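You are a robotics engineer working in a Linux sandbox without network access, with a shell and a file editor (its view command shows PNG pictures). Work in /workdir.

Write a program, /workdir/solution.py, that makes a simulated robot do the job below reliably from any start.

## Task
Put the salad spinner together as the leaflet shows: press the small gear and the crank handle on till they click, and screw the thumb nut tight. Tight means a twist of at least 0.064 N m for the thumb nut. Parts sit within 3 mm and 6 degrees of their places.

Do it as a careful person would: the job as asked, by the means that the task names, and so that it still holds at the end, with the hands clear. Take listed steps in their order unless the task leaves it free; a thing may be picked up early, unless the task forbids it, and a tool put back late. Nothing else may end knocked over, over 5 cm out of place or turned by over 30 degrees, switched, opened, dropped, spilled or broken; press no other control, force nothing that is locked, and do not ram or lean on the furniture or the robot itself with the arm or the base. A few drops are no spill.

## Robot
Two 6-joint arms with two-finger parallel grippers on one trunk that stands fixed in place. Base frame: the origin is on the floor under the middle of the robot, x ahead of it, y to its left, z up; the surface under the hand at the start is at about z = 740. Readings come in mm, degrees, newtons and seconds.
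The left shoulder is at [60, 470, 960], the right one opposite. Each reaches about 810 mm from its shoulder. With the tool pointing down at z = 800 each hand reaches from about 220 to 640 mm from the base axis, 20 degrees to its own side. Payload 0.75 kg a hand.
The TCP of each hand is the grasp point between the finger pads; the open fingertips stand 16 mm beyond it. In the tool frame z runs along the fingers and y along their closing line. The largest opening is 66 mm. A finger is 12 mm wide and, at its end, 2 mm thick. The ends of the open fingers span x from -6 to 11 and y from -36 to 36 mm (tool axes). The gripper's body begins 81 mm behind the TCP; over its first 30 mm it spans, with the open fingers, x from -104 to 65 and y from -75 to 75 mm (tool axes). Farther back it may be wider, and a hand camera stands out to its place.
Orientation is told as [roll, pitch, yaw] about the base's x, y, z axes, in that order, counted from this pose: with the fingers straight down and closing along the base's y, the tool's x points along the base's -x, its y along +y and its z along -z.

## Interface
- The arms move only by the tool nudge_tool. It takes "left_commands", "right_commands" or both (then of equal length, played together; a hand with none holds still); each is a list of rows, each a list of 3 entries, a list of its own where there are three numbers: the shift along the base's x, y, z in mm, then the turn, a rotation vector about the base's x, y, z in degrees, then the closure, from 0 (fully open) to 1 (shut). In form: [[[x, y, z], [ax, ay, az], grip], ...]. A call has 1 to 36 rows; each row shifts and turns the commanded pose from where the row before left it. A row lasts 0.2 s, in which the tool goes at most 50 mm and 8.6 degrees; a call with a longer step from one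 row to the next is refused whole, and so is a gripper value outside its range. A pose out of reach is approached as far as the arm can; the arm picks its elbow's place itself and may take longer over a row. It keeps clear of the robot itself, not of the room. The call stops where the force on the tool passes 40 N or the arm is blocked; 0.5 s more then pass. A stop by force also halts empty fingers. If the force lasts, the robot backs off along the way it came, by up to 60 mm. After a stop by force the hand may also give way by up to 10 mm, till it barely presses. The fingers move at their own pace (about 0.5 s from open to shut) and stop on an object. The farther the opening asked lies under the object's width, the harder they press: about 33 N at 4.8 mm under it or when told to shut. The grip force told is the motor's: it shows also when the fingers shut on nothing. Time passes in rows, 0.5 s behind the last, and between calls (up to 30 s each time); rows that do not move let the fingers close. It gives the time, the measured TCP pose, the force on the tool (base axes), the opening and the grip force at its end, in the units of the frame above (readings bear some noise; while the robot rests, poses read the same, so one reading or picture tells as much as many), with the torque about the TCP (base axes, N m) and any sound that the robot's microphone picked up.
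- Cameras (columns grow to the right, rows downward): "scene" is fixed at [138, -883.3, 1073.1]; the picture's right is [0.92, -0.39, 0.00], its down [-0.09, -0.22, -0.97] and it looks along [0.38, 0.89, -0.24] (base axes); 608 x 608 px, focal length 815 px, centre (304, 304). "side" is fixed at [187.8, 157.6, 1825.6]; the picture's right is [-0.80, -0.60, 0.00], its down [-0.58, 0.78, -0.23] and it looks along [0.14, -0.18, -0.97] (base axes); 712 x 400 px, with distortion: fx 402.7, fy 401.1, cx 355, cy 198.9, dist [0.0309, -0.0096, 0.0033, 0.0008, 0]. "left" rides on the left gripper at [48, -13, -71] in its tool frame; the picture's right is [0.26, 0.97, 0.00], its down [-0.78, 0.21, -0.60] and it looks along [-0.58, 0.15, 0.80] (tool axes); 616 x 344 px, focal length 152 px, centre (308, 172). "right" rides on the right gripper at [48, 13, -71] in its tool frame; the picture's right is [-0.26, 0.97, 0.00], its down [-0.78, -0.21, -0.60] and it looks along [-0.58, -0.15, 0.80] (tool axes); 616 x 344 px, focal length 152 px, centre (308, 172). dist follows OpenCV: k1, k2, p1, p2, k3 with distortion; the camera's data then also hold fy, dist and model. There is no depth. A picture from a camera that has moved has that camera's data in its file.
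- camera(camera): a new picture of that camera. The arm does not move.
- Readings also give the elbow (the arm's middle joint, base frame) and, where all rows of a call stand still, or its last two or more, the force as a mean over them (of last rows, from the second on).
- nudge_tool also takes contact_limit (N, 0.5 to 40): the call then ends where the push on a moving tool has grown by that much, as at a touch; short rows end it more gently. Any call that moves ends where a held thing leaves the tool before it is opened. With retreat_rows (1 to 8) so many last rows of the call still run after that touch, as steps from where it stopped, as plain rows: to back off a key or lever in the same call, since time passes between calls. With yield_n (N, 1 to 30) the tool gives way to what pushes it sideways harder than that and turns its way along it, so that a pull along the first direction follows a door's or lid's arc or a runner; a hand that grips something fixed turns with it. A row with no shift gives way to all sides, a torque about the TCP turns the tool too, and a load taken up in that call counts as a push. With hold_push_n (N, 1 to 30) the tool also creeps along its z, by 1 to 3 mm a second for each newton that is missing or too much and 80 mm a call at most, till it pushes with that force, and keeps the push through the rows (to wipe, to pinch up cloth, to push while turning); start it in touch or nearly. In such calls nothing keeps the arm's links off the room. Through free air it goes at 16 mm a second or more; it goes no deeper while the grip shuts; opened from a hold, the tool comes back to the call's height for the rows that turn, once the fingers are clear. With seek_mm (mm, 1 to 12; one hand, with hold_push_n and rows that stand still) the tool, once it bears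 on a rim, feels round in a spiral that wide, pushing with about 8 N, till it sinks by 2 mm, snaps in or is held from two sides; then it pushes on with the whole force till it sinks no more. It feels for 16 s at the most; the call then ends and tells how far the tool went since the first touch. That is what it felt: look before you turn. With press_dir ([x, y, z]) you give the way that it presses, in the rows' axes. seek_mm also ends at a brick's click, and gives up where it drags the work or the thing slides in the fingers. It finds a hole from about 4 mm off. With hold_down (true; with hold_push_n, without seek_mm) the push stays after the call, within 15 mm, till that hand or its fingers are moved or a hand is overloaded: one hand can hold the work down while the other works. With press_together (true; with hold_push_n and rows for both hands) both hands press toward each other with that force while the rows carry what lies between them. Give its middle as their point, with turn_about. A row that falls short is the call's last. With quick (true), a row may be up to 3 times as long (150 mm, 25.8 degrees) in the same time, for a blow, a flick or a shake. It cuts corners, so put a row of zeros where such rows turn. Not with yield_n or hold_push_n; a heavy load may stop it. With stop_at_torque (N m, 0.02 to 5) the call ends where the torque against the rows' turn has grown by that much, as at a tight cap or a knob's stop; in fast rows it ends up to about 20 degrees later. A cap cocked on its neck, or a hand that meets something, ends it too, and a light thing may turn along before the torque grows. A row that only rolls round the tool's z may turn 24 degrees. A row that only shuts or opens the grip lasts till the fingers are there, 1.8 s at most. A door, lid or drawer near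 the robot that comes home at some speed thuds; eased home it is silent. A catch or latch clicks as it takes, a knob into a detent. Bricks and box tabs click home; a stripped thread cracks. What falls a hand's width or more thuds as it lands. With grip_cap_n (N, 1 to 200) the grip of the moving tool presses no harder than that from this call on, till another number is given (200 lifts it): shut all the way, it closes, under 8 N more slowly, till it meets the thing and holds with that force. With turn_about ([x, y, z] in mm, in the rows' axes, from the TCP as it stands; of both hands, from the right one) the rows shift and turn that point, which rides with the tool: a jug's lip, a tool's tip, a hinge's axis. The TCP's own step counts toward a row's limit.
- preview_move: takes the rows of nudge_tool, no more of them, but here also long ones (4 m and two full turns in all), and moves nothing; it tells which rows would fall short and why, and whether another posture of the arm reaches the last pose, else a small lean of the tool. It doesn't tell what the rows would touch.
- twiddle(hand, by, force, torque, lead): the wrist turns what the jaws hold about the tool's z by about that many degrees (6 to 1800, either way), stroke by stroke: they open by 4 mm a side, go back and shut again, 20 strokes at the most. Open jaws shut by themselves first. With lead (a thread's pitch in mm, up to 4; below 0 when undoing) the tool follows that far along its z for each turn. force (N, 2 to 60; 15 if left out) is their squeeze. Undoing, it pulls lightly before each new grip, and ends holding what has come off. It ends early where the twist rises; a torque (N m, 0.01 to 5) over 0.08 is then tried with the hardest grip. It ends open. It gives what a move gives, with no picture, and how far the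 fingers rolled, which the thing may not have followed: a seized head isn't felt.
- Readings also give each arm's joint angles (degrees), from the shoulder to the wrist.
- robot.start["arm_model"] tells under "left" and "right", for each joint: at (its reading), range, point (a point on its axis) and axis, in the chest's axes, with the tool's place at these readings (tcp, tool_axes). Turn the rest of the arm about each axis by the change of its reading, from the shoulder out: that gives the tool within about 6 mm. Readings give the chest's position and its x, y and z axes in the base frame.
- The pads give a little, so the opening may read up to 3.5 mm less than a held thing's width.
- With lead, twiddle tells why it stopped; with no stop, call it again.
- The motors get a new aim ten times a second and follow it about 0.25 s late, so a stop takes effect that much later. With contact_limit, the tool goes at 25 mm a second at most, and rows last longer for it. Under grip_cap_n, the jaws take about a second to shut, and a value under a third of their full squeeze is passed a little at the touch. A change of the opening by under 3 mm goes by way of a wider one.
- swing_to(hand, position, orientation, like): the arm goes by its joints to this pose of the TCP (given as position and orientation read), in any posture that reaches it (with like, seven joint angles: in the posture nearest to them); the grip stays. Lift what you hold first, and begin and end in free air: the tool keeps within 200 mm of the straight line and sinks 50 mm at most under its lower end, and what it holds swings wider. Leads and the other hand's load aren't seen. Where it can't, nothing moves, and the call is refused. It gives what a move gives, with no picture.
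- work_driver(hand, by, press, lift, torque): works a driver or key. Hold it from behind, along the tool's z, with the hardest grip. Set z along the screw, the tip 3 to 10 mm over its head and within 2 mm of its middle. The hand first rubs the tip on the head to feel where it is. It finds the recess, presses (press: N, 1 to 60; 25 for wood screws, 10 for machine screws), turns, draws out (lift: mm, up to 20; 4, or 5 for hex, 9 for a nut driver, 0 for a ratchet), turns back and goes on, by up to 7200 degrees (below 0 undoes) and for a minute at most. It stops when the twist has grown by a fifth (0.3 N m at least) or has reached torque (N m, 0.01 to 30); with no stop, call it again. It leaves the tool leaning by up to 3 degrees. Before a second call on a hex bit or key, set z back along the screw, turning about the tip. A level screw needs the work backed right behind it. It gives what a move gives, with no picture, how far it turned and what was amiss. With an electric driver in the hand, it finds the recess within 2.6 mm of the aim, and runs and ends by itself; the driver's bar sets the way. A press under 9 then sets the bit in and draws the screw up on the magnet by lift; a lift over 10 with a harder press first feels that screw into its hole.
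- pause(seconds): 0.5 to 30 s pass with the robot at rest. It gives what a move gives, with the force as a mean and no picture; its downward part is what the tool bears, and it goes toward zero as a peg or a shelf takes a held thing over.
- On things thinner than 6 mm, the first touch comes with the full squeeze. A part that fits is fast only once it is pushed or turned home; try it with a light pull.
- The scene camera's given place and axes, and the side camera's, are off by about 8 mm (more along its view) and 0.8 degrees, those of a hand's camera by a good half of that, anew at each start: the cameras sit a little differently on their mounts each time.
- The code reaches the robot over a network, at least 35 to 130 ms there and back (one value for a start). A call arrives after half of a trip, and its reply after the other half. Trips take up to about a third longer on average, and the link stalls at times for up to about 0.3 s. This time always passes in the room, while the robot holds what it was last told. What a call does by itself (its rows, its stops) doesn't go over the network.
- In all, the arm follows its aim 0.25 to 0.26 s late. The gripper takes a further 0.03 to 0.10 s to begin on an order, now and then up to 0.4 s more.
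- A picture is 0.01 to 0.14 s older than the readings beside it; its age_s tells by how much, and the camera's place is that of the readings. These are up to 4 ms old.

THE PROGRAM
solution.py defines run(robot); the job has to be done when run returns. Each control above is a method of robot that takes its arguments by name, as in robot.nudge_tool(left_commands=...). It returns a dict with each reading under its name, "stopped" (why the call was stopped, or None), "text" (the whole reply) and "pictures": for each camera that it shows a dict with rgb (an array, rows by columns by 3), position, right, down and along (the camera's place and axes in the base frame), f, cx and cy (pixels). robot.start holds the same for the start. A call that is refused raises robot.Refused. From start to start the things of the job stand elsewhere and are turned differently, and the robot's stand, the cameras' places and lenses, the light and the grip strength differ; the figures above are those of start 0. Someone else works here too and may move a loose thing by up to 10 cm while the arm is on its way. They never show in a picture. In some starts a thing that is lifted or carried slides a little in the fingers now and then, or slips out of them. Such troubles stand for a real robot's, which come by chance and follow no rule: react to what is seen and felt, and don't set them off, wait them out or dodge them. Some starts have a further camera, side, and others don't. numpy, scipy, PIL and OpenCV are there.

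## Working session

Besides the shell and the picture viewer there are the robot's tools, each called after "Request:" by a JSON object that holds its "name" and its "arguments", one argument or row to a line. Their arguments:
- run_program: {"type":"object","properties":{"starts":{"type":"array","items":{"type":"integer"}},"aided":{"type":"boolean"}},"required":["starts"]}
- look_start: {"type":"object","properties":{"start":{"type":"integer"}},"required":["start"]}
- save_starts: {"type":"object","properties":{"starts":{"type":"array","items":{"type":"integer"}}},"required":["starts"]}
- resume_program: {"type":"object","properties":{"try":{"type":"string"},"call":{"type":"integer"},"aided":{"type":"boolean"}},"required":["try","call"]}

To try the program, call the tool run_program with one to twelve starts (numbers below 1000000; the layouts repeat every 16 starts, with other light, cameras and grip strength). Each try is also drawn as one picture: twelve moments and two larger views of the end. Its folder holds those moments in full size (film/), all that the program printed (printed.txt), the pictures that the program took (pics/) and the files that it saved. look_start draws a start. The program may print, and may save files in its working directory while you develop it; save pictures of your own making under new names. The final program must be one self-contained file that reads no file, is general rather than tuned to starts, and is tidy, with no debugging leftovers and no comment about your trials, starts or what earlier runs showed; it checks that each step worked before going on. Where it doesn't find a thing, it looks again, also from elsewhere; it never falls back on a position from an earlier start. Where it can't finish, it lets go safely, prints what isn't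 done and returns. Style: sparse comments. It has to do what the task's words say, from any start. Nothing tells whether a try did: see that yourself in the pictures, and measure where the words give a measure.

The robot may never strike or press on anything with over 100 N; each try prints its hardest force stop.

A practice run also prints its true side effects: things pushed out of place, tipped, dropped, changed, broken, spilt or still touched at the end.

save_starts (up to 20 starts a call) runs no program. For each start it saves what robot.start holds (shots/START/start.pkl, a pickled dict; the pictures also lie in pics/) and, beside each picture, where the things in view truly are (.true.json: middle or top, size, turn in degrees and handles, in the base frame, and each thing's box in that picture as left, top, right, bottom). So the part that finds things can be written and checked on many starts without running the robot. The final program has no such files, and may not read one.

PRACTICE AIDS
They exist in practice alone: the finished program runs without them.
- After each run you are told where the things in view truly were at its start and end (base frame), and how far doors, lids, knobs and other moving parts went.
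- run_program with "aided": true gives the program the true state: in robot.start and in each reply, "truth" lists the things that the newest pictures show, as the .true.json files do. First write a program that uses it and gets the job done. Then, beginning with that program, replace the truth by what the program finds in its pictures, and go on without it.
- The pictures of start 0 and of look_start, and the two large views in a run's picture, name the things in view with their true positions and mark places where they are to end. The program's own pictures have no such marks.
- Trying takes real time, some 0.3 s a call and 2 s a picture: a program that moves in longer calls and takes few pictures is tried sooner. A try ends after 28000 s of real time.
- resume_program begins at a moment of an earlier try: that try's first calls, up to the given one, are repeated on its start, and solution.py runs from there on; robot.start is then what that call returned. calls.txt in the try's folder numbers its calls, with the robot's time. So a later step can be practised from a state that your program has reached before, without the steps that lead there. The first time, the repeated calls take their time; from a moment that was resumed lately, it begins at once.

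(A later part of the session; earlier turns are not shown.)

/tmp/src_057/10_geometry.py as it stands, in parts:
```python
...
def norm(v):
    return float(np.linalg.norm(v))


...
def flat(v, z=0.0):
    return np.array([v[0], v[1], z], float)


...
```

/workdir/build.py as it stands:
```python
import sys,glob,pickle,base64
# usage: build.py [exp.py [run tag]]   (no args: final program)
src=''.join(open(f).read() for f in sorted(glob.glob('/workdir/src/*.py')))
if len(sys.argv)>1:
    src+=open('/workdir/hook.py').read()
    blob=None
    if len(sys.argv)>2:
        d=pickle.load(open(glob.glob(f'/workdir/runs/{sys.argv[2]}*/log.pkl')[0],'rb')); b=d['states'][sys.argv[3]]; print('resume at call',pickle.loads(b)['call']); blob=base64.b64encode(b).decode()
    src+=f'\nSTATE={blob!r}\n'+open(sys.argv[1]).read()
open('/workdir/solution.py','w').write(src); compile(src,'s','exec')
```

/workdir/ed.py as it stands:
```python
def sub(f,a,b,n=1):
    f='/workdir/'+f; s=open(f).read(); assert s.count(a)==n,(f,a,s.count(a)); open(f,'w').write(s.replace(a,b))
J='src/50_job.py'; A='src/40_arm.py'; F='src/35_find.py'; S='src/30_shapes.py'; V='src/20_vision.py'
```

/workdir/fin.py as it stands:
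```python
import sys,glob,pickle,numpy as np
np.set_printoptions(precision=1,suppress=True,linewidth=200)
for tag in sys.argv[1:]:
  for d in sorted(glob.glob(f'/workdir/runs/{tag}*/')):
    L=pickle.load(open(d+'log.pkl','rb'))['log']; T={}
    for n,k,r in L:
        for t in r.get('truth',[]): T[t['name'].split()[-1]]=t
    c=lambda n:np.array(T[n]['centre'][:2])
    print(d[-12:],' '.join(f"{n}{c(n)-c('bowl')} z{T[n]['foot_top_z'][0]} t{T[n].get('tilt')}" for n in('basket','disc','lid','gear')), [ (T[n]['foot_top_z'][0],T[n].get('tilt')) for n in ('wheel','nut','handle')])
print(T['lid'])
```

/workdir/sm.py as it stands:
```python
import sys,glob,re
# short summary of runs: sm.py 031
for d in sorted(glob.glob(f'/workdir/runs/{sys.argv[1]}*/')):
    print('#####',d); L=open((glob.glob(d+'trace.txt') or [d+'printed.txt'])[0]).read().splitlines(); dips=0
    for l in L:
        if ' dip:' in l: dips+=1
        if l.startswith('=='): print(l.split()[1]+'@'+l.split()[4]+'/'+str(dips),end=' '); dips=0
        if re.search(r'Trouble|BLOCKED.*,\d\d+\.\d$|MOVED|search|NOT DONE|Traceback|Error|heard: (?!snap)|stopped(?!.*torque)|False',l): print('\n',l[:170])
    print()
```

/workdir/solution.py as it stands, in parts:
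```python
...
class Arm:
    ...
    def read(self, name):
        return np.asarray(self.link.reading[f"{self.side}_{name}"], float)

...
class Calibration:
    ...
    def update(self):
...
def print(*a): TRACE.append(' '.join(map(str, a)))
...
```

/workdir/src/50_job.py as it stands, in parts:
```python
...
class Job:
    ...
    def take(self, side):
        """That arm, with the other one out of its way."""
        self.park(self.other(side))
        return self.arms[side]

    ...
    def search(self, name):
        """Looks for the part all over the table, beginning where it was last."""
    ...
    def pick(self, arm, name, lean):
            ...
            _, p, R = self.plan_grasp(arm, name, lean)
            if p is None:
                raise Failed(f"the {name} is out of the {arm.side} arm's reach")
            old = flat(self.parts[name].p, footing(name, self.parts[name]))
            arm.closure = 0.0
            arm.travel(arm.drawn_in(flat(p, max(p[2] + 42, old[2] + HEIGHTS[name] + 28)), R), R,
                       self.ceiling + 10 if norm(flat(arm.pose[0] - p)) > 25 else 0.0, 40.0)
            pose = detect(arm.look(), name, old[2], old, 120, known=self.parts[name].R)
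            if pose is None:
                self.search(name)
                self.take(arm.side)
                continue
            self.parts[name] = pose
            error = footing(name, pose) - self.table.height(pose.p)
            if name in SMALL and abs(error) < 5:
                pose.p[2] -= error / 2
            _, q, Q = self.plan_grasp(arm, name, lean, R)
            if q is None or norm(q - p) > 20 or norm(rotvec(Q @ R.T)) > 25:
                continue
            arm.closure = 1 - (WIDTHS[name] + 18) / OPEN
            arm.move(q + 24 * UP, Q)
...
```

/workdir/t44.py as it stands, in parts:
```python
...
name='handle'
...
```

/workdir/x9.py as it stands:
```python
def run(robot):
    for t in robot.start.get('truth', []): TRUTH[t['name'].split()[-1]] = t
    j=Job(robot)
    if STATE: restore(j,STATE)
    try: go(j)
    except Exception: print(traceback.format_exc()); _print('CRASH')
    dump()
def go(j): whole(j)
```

View /workdir/runs/059_start115/film.png

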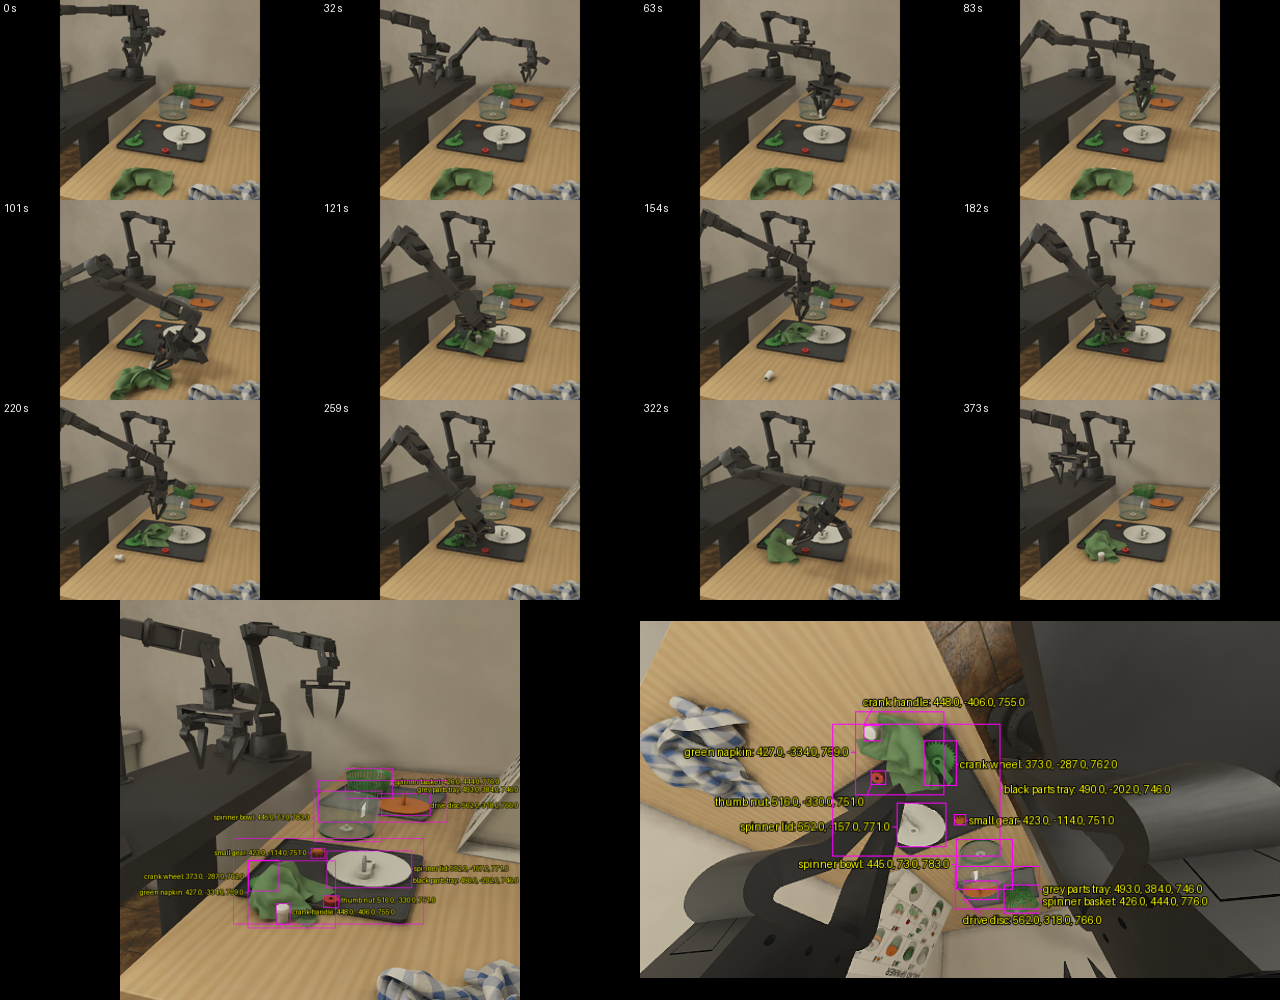

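```bash
cd /workdir && python3 - <<'E'
from ed import *
sub(J,'''            if pose is None:
                self.search(name)
                self.take(arm.side)
''','''            if pose is None:
                if norm(flat(self.search(name).p - old)) < 15:
                    self.blocked.setdefault(name, []).append(R)
                self.take(arm.side)
''')
E
python3 build.py x9.py
```

```text
(no output)
```

Request:
{"name": "run_program", "arguments": {
  "starts": [120,121,122,123,124,125,126,127,128,129,130,131],
  "aided": true
}}

```text
start 120: the program ran to its end; ended at 491 s after 401 calls; force stops 0; side effects: none; picture: runs/060_start120/film.png
truly, at the start (base frame, mm): spinner bowl middle [522.0, -18.0, 783.0], turned -84.0 degrees; spinner basket middle [433.0, 330.0, 776.0], turned -91.0 degrees; drive disc middle [585.0, 223.0, 766.0], turned -91.0 degrees; spinner lid middle [540.0, -242.0, 771.0], turned -86.0 degrees; crank wheel middle [370.0, -371.0, 762.0], turned -131.0 degrees; small gear middle [370.0, 37.0, 747.0], turned 30.0 degrees; thumb nut middle [547.0, -378.0, 751.0], turned -62.0 degrees; crank handle middle [477.0, -376.0, 759.0], turned -174.0 degrees; black parts tray middle [481.0, -291.0, 746.0], turned -86.0 degrees; grey parts tray middle [508.0, 279.0, 746.0], turned -91.0 degrees
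truly, at the end (base frame, mm): spinner bowl middle [417.0, -1.0, 783.0], turned -83.0 degrees; spinner basket middle [417.0, -2.0, 781.0], turned -122.0 degrees; drive disc middle [416.0, -2.0, 829.0], turned -120.0 degrees; spinner lid middle [416.0, -3.0, 847.0], turned -140.0 degrees; crank wheel middle [370.0, -42.0, 859.0], turned -137.0 degrees; small gear middle [416.0, -2.0, 848.0], turned 24.0 degrees; thumb nut middle [377.0, -36.0, 870.0], turned -35.0 degrees; crank handle middle [342.0, -68.0, 878.0], turned -131.0 degrees; black parts tray middle [481.0, -291.0, 746.0], turned -86.0 degrees; grey parts tray middle [508.0, 279.0, 746.0], turned -91.0 degrees; green napkin middle [498.0, -636.0, 758.0]
[]

start 121: the program ran to its end; ended at 562 s after 431 calls; force stops 0; side effects: none; picture: runs/060_start121/film.png
truly, at the start (base frame, mm): spinner bowl middle [465.0, 35.0, 783.0], turned -90.0 degrees; spinner basket middle [377.0, 353.0, 776.0], turned -93.0 degrees; drive disc middle [525.0, 240.0, 766.0], turned -93.0 degrees; spinner lid middle [516.0, -257.0, 771.0], turned 138.0 degrees; crank wheel middle [313.0, -335.0, 762.0], turned 134.0 degrees; small gear middle [505.0, -88.0, 747.0], turned -100.0 degrees; thumb nut middle [286.0, 12.0, 747.0], turned 60.0 degrees; crank handle middle [286.0, -138.0, 759.0], turned 164.0 degrees; black parts tray middle [440.0, -255.0, 746.0], turned -90.0 degrees; grey parts tray middle [450.0, 299.0, 746.0], turned -93.0 degrees; green napkin middle [447.0, -586.0, 758.0]
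truly, at the end (base frame, mm): spinner bowl middle [351.0, 40.0, 783.0], turned -87.0 degrees; spinner basket middle [351.0, 39.0, 781.0], turned -131.0 degrees; drive disc middle [350.0, 39.0, 829.0], turned -23.0 degrees; spinner lid middle [350.0, 39.0, 847.0], turned -101.0 degrees; crank wheel middle [340.0, -21.0, 859.0], turned -96.0 degrees; small gear middle [350.0, 39.0, 848.0], turned -132.0 degrees; thumb nut middle [341.0, -11.0, 870.0], turned 54.0 degrees; crank handle middle [336.0, -60.0, 877.0], turned -14.0 degrees; black parts tray middle [440.0, -255.0, 746.0], turned -90.0 degrees; grey parts tray middle [450.0, 299.0, 746.0], turned -93.0 degrees; green napkin middle [447.0, -586.0, 758.0]
['Trouble: the right arm was stopped on its way.', 'Trouble: the handle sits askew in the fingers.']

start 122: the program ran to its end; ended at 513 s after 404 calls; force stops 0; side effects: none; picture: runs/060_start122/film.png
truly, at the start (base frame, mm): spinner bowl middle [533.0, 49.0, 783.0], turned -77.0 degrees; spinner basket middle [426.0, 393.0, 776.0], turned -94.0 degrees; drive disc middle [571.0, 277.0, 766.0], turned -94.0 degrees; spinner lid middle [552.0, -210.0, 771.0], turned -90.0 degrees; crank wheel middle [381.0, -310.0, 762.0], turned 57.0 degrees; small gear middle [589.0, -342.0, 751.0], turned 129.0 degrees; thumb nut middle [316.0, 2.0, 747.0], turned 106.0 degrees; crank handle middle [347.0, -154.0, 759.0], turned -48.0 degrees; grey parts tray middle [497.0, 337.0, 746.0], turned -94.0 degrees; black parts tray middle [490.0, -255.0, 746.0], turned -90.0 degrees
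truly, at the end (base frame, mm): spinner bowl middle [392.0, 12.0, 783.0], turned -80.0 degrees; spinner basket middle [393.0, 12.0, 781.0], turned -140.0 degrees; drive disc middle [392.0, 13.0, 829.0], turned -126.0 degrees; spinner lid middle [393.0, 14.0, 847.0], turned -132.0 degrees; crank wheel middle [352.0, -30.0, 859.0], turned -136.0 degrees; small gear middle [392.0, 13.0, 848.0], turned 104.0 degrees; thumb nut middle [358.0, -24.0, 870.0], turned 93.0 degrees; crank handle middle [324.0, -57.0, 878.0], turned -8.0 degrees; grey parts tray middle [497.0, 337.0, 746.0], turned -94.0 degrees; black parts tray middle [490.0, -255.0, 746.0], turned -90.0 degrees; green napkin middle [498.0, -586.0, 758.0]
[]

start 123: the program ran to its end; ended at 485 s after 388 calls; force stops 0; side effects: none; picture: runs/060_start123/film.png
truly, at the start (base frame, mm): spinner bowl middle [343.0, -57.0, 783.0], turned -102.0 degrees; spinner basket middle [352.0, 271.0, 776.0], turned -88.0 degrees; drive disc middle [509.0, 172.0, 766.0], turned -88.0 degrees; spinner lid middle [501.0, -305.0, 771.0], turned -93.0 degrees; crank wheel middle [324.0, -265.0, 762.0], turned -66.0 degrees; small gear middle [552.0, 4.0, 747.0], turned 43.0 degrees; thumb nut middle [491.0, -523.0, 747.0], turned 169.0 degrees; crank handle middle [523.0, -93.0, 755.0], turned -150.0 degrees; black parts tray middle [436.0, -347.0, 746.0], turned -93.0 degrees; grey parts tray middle [429.0, 224.0, 746.0], turned -88.0 degrees
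truly, at the end (base frame, mm): spinner bowl middle [358.0, -28.0, 783.0], turned -109.0 degrees; spinner basket middle [358.0, -29.0, 781.0], turned -122.0 degrees; drive disc middle [357.0, -29.0, 829.0], turned -121.0 degrees; spinner lid middle [356.0, -29.0, 847.0], turned -139.0 degrees; crank wheel middle [310.0, -68.0, 859.0], turned -144.0 degrees; small gear middle [357.0, -29.0, 848.0], turned -15.0 degrees; thumb nut middle [318.0, -63.0, 870.0], turned 142.0 degrees; crank handle middle [279.0, -91.0, 878.0], turned -129.0 degrees; black parts tray middle [436.0, -347.0, 746.0], turned -93.0 degrees; grey parts tray middle [429.0, 224.0, 746.0], turned -88.0 degrees; green napkin middle [447.0, -686.0, 758.0]
[]

start 124: the program ran to its end; ended at 482 s after 384 calls; force stops 0; side effects: none; picture: runs/060_start124/film.png
truly, at the start (base frame, mm): spinner bowl middle [576.0, -24.0, 783.0], turned 76.0 degrees; spinner basket middle [411.0, 311.0, 776.0], turned -84.0 degrees; drive disc middle [575.0, 224.0, 766.0], turned -84.0 degrees; spinner lid middle [572.0, -279.0, 772.0], turned 64.0 degrees; crank wheel middle [395.0, -374.0, 762.0], turned -90.0 degrees; small gear middle [349.0, 4.0, 747.0], turned -31.0 degrees; thumb nut middle [298.0, -390.0, 747.0], turned 70.0 degrees; crank handle middle [297.0, -229.0, 755.0], turned -166.0 degrees; grey parts tray middle [491.0, 270.0, 746.0], turned -84.0 degrees; black parts tray middle [490.0, -305.0, 746.0], turned -90.0 degrees
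truly, at the end (base frame, mm): spinner bowl middle [369.0, 7.0, 783.0], turned 78.0 degrees; spinner basket middle [368.0, 7.0, 781.0], turned -114.0 degrees; drive disc middle [369.0, 6.0, 829.0], turned -111.0 degrees; spinner lid middle [369.0, 6.0, 847.0], turned -127.0 degrees; crank wheel middle [334.0, -42.0, 859.0], turned -123.0 degrees; small gear middle [369.0, 6.0, 848.0], turned -31.0 degrees; thumb nut middle [339.0, -35.0, 870.0], turned 114.0 degrees; crank handle middle [313.0, -75.0, 878.0], turned -135.0 degrees; black parts tray middle [490.0, -305.0, 746.0], turned -90.0 degrees; grey parts tray middle [491.0, 269.0, 746.0], turned -84.0 degrees; green napkin middle [498.0, -636.0, 758.0]
[]

start 125: the program ran to its end; ended at 511 s after 413 calls; force stops 0; side effects: none; picture: runs/060_start125/film.png
truly, at the start (base frame, mm): spinner bowl middle [514.0, 110.0, 783.0], turned 91.0 degrees; spinner basket middle [355.0, 461.0, 776.0], turned -89.0 degrees; drive disc middle [510.0, 360.0, 766.0], turned -89.0 degrees; spinner lid middle [502.0, -110.0, 771.0], turned -90.0 degrees; crank wheel middle [367.0, -273.0, 762.0], turned -96.0 degrees; small gear middle [300.0, -42.0, 751.0], turned -7.0 degrees; thumb nut middle [538.0, -237.0, 751.0], turned 136.0 degrees; crank handle middle [286.0, -175.0, 759.0], turned -105.0 degrees; black parts tray middle [440.0, -155.0, 746.0], turned -90.0 degrees; grey parts tray middle [431.0, 413.0, 746.0], turned -89.0 degrees; spinner leaflet middle [800.0, 183.0, 873.0], turned -96.0 degrees
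truly, at the end (base frame, mm): spinner bowl middle [351.0, 78.0, 783.0], turned 95.0 degrees; spinner basket middle [351.0, 78.0, 781.0], turned -135.0 degrees; drive disc middle [351.0, 77.0, 829.0], turned -125.0 degrees; spinner lid middle [351.0, 77.0, 847.0], turned -113.0 degrees; crank wheel middle [328.0, 22.0, 859.0], turned -110.0 degrees; small gear middle [351.0, 77.0, 848.0], turned 131.0 degrees; thumb nut middle [331.0, 30.0, 870.0], turned 175.0 degrees; crank handle middle [315.0, -14.0, 878.0], turned -118.0 degrees; grey parts tray middle [431.0, 413.0, 746.0], turned -89.0 degrees; black parts tray middle [440.0, -155.0, 746.0], turned -90.0 degrees; green napkin middle [447.0, -486.0, 758.0]
[]

start 126: the program ran to its end; ended at 499 s after 385 calls; force stops 0; side effects: none; picture: runs/060_start126/film.png
truly, at the start (base frame, mm): spinner bowl middle [486.0, 50.0, 783.0], turned -173.0 degrees; spinner basket middle [475.0, 373.0, 776.0], turned -84.0 degrees; drive disc middle [638.0, 285.0, 766.0], turned -84.0 degrees; spinner lid middle [606.0, -231.0, 771.0], turned -85.0 degrees; crank wheel middle [445.0, -325.0, 762.0], turned -90.0 degrees; small gear middle [446.0, -80.0, 747.0], turned 88.0 degrees; thumb nut middle [349.0, -287.0, 747.0], turned 167.0 degrees; crank handle middle [491.0, -450.0, 755.0], turned -14.0 degrees; black parts tray middle [540.0, -255.0, 746.0], turned -90.0 degrees; grey parts tray middle [555.0, 331.0, 746.0], turned -84.0 degrees
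truly, at the end (base frame, mm): spinner bowl middle [413.0, 13.0, 783.0], turned -170.0 degrees; spinner basket middle [413.0, 13.0, 781.0], turned -119.0 degrees; drive disc middle [412.0, 13.0, 829.0], turned -118.0 degrees; spinner lid middle [412.0, 13.0, 847.0], turned -122.0 degrees; crank wheel middle [381.0, -39.0, 859.0], turned -117.0 degrees; small gear middle [412.0, 13.0, 848.0], turned 67.0 degrees; thumb nut middle [385.0, -30.0, 870.0], turned -156.0 degrees; crank handle middle [363.0, -73.0, 878.0], turned 37.0 degrees; black parts tray middle [540.0, -255.0, 746.0], turned -90.0 degrees; grey parts tray middle [555.0, 331.0, 746.0], turned -84.0 degrees; green napkin middle [547.0, -586.0, 758.0]
[]

start 127: the program ran to its end; ended at 500 s after 386 calls; force stops 0; side effects: none; picture: runs/060_start127/film.png
truly, at the start (base frame, mm): spinner bowl middle [512.0, 53.0, 783.0], turned 179.0 degrees; spinner basket middle [375.0, 384.0, 776.0], turned -96.0 degrees; drive disc middle [516.0, 264.0, 766.0], turned -96.0 degrees; spinner lid middle [491.0, -214.0, 771.0], turned -87.0 degrees; crank wheel middle [332.0, -299.0, 762.0], turned -51.0 degrees; small gear middle [510.0, -364.0, 751.0], turned 118.0 degrees; thumb nut middle [269.0, 54.0, 747.0], turned -4.0 degrees; crank handle middle [417.0, -396.0, 759.0], turned 115.0 degrees; black parts tray middle [432.0, -262.0, 746.0], turned -87.0 degrees; grey parts tray middle [444.0, 326.0, 746.0], turned -96.0 degrees
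truly, at the end (base frame, mm): spinner bowl middle [359.0, -9.0, 783.0], turned 176.0 degrees; spinner basket middle [359.0, -9.0, 781.0], turned -139.0 degrees; drive disc middle [359.0, -9.0, 829.0], turned -129.0 degrees; spinner lid middle [360.0, -8.0, 847.0], turned -130.0 degrees; crank wheel middle [321.0, -53.0, 859.0], turned -134.0 degrees; small gear middle [359.0, -9.0, 848.0], turned 164.0 degrees; thumb nut middle [327.0, -47.0, 870.0], turned -21.0 degrees; crank handle middle [294.0, -81.0, 878.0], turned 82.0 degrees; grey parts tray middle [444.0, 326.0, 746.0], turned -96.0 degrees; black parts tray middle [432.0, -262.0, 746.0], turned -87.0 degrees; green napkin middle [447.0, -586.0, 758.0]
[]

start 128: the program ran to its end; ended at 534 s after 441 calls; force stops 0; side effects: none; picture: runs/060_start128/film.png
truly, at the start (base frame, mm): spinner bowl middle [516.0, -26.0, 783.0], turned 6.0 degrees; spinner basket middle [367.0, 336.0, 776.0], turned -89.0 degrees; drive disc middle [521.0, 232.0, 766.0], turned -89.0 degrees; spinner lid middle [497.0, -257.0, 771.0], turned -91.0 degrees; crank wheel middle [304.0, -365.0, 762.0], turned 93.0 degrees; small gear middle [381.0, 18.0, 747.0], turned -8.0 degrees; thumb nut middle [266.0, 21.0, 747.0], turned -18.0 degrees; crank handle middle [389.0, -103.0, 755.0], turned -173.0 degrees; grey parts tray middle [443.0, 286.0, 746.0], turned -89.0 degrees; black parts tray middle [434.0, -301.0, 746.0], turned -91.0 degrees
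truly, at the end (base frame, mm): spinner bowl middle [372.0, -1.0, 783.0], turned 6.0 degrees; spinner basket middle [372.0, -1.0, 781.0], turned -123.0 degrees; drive disc middle [372.0, -1.0, 829.0], turned -119.0 degrees; spinner lid middle [371.0, -2.0, 847.0], turned -124.0 degrees; crank wheel middle [338.0, -52.0, 859.0], turned -124.0 degrees; small gear middle [372.0, -1.0, 848.0], turned 41.0 degrees; thumb nut middle [343.0, -44.0, 870.0], turned 21.0 degrees; crank handle middle [316.0, -84.0, 878.0], turned -166.0 degrees; black parts tray middle [434.0, -300.0, 746.0], turned -91.0 degrees; grey parts tray middle [443.0, 286.0, 746.0], turned -90.0 degrees; green napkin middle [447.0, -636.0, 758.0]
[]

start 129: the program ran to its end; ended at 545 s after 406 calls; force stops 0; side effects: none; picture: runs/060_start129/film.png
truly, at the start (base frame, mm): spinner bowl middle [465.0, 35.0, 783.0], turned -90.0 degrees; spinner basket middle [353.0, 382.0, 776.0], turned -89.0 degrees; drive disc middle [508.0, 280.0, 766.0], turned -89.0 degrees; spinner lid middle [502.0, -210.0, 771.0], turned -90.0 degrees; crank wheel middle [320.0, -308.0, 762.0], turned 27.0 degrees; small gear middle [314.0, -216.0, 751.0], turned -148.0 degrees; thumb nut middle [330.0, -71.0, 747.0], turned -135.0 degrees; crank handle middle [391.0, -416.0, 755.0], turned -20.0 degrees; black parts tray middle [440.0, -255.0, 746.0], turned -90.0 degrees; grey parts tray middle [429.0, 334.0, 746.0], turned -89.0 degrees
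truly, at the end (base frame, mm): spinner bowl middle [370.0, -2.0, 783.0], turned -89.0 degrees; spinner basket middle [370.0, -2.0, 781.0], turned -130.0 degrees; drive disc middle [370.0, -2.0, 829.0], turned -127.0 degrees; spinner lid middle [371.0, -1.0, 847.0], turned -133.0 degrees; crank wheel middle [330.0, -45.0, 859.0], turned -133.0 degrees; small gear middle [370.0, -2.0, 848.0], turned -1.0 degrees; thumb nut middle [336.0, -39.0, 870.0], turned -147.0 degrees; crank handle middle [304.0, -74.0, 878.0], turned 39.0 degrees; grey parts tray middle [429.0, 334.0, 746.0], turned -89.0 degrees; black parts tray middle [443.0, -255.0, 746.0], turned -90.0 degrees; green napkin middle [447.0, -586.0, 758.0]
['Trouble: the right arm was stopped on its way.']

start 130: the program ran to its end; ended at 504 s after 411 calls; force stops 0; side effects: none; picture: runs/060_start130/film.png
truly, at the start (base frame, mm): spinner bowl middle [555.0, 84.0, 783.0], turned -99.0 degrees; spinner basket middle [423.0, 420.0, 776.0], turned -88.0 degrees; drive disc middle [580.0, 321.0, 766.0], turned -88.0 degrees; spinner lid middle [552.0, -160.0, 771.0], turned -90.0 degrees; crank wheel middle [388.0, -316.0, 762.0], turned -17.0 degrees; small gear middle [364.0, 28.0, 747.0], turned -134.0 degrees; thumb nut middle [291.0, -64.0, 747.0], turned 3.0 degrees; crank handle middle [290.0, -222.0, 755.0], turned -102.0 degrees; black parts tray middle [490.0, -205.0, 746.0], turned -90.0 degrees
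truly, at the end (base frame, mm): spinner bowl middle [350.0, 32.0, 783.0], turned -102.0 degrees; spinner basket middle [350.0, 32.0, 781.0], turned -139.0 degrees; drive disc middle [350.0, 32.0, 829.0], turned -133.0 degrees; spinner lid middle [350.0, 31.0, 847.0], turned -126.0 degrees; crank wheel middle [314.0, -18.0, 859.0], turned -126.0 degrees; small gear middle [350.0, 32.0, 848.0], turned -135.0 degrees; thumb nut middle [320.0, -10.0, 870.0], turned 62.0 degrees; crank handle middle [291.0, -49.0, 878.0], turned -89.0 degrees; grey parts tray middle [500.0, 373.0, 746.0], turned -88.0 degrees; black parts tray middle [490.0, -206.0, 746.0], turned -90.0 degrees; green napkin middle [498.0, -536.0, 758.0]
[]

start 131: the program ran to its end; ended at 491 s after 387 calls; force stops 0; side effects: none; picture: runs/060_start131/film.png
truly, at the start (base frame, mm): spinner bowl middle [445.0, 73.0, 783.0], turned -105.0 degrees; spinner basket middle [426.0, 444.0, 776.0], turned -98.0 degrees; drive disc middle [562.0, 318.0, 766.0], turned -98.0 degrees; spinner lid middle [552.0, -160.0, 771.0], turned -90.0 degrees; crank wheel middle [377.0, -290.0, 762.0], turned 84.0 degrees; small gear middle [423.0, -117.0, 751.0], turned 126.0 degrees; thumb nut middle [516.0, -333.0, 751.0], turned -117.0 degrees; crank handle middle [560.0, -287.0, 759.0], turned 79.0 degrees; black parts tray middle [490.0, -205.0, 746.0], turned -90.0 degrees
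truly, at the end (base frame, mm): spinner bowl middle [410.0, 36.0, 783.0], turned -108.0 degrees; spinner basket middle [411.0, 35.0, 781.0], turned -148.0 degrees; drive disc middle [410.0, 36.0, 829.0], turned -133.0 degrees; spinner lid middle [411.0, 37.0, 847.0], turned -122.0 degrees; crank wheel middle [379.0, -14.0, 859.0], turned -121.0 degrees; small gear middle [410.0, 36.0, 848.0], turned -171.0 degrees; thumb nut middle [384.0, -6.0, 870.0], turned 34.0 degrees; crank handle middle [359.0, -47.0, 878.0], turned 114.0 degrees; grey parts tray middle [493.0, 384.0, 746.0], turned -98.0 degrees; black parts tray middle [492.0, -207.0, 746.0], turned -90.0 degrees; green napkin middle [497.0, -536.0, 758.0]
[]
```

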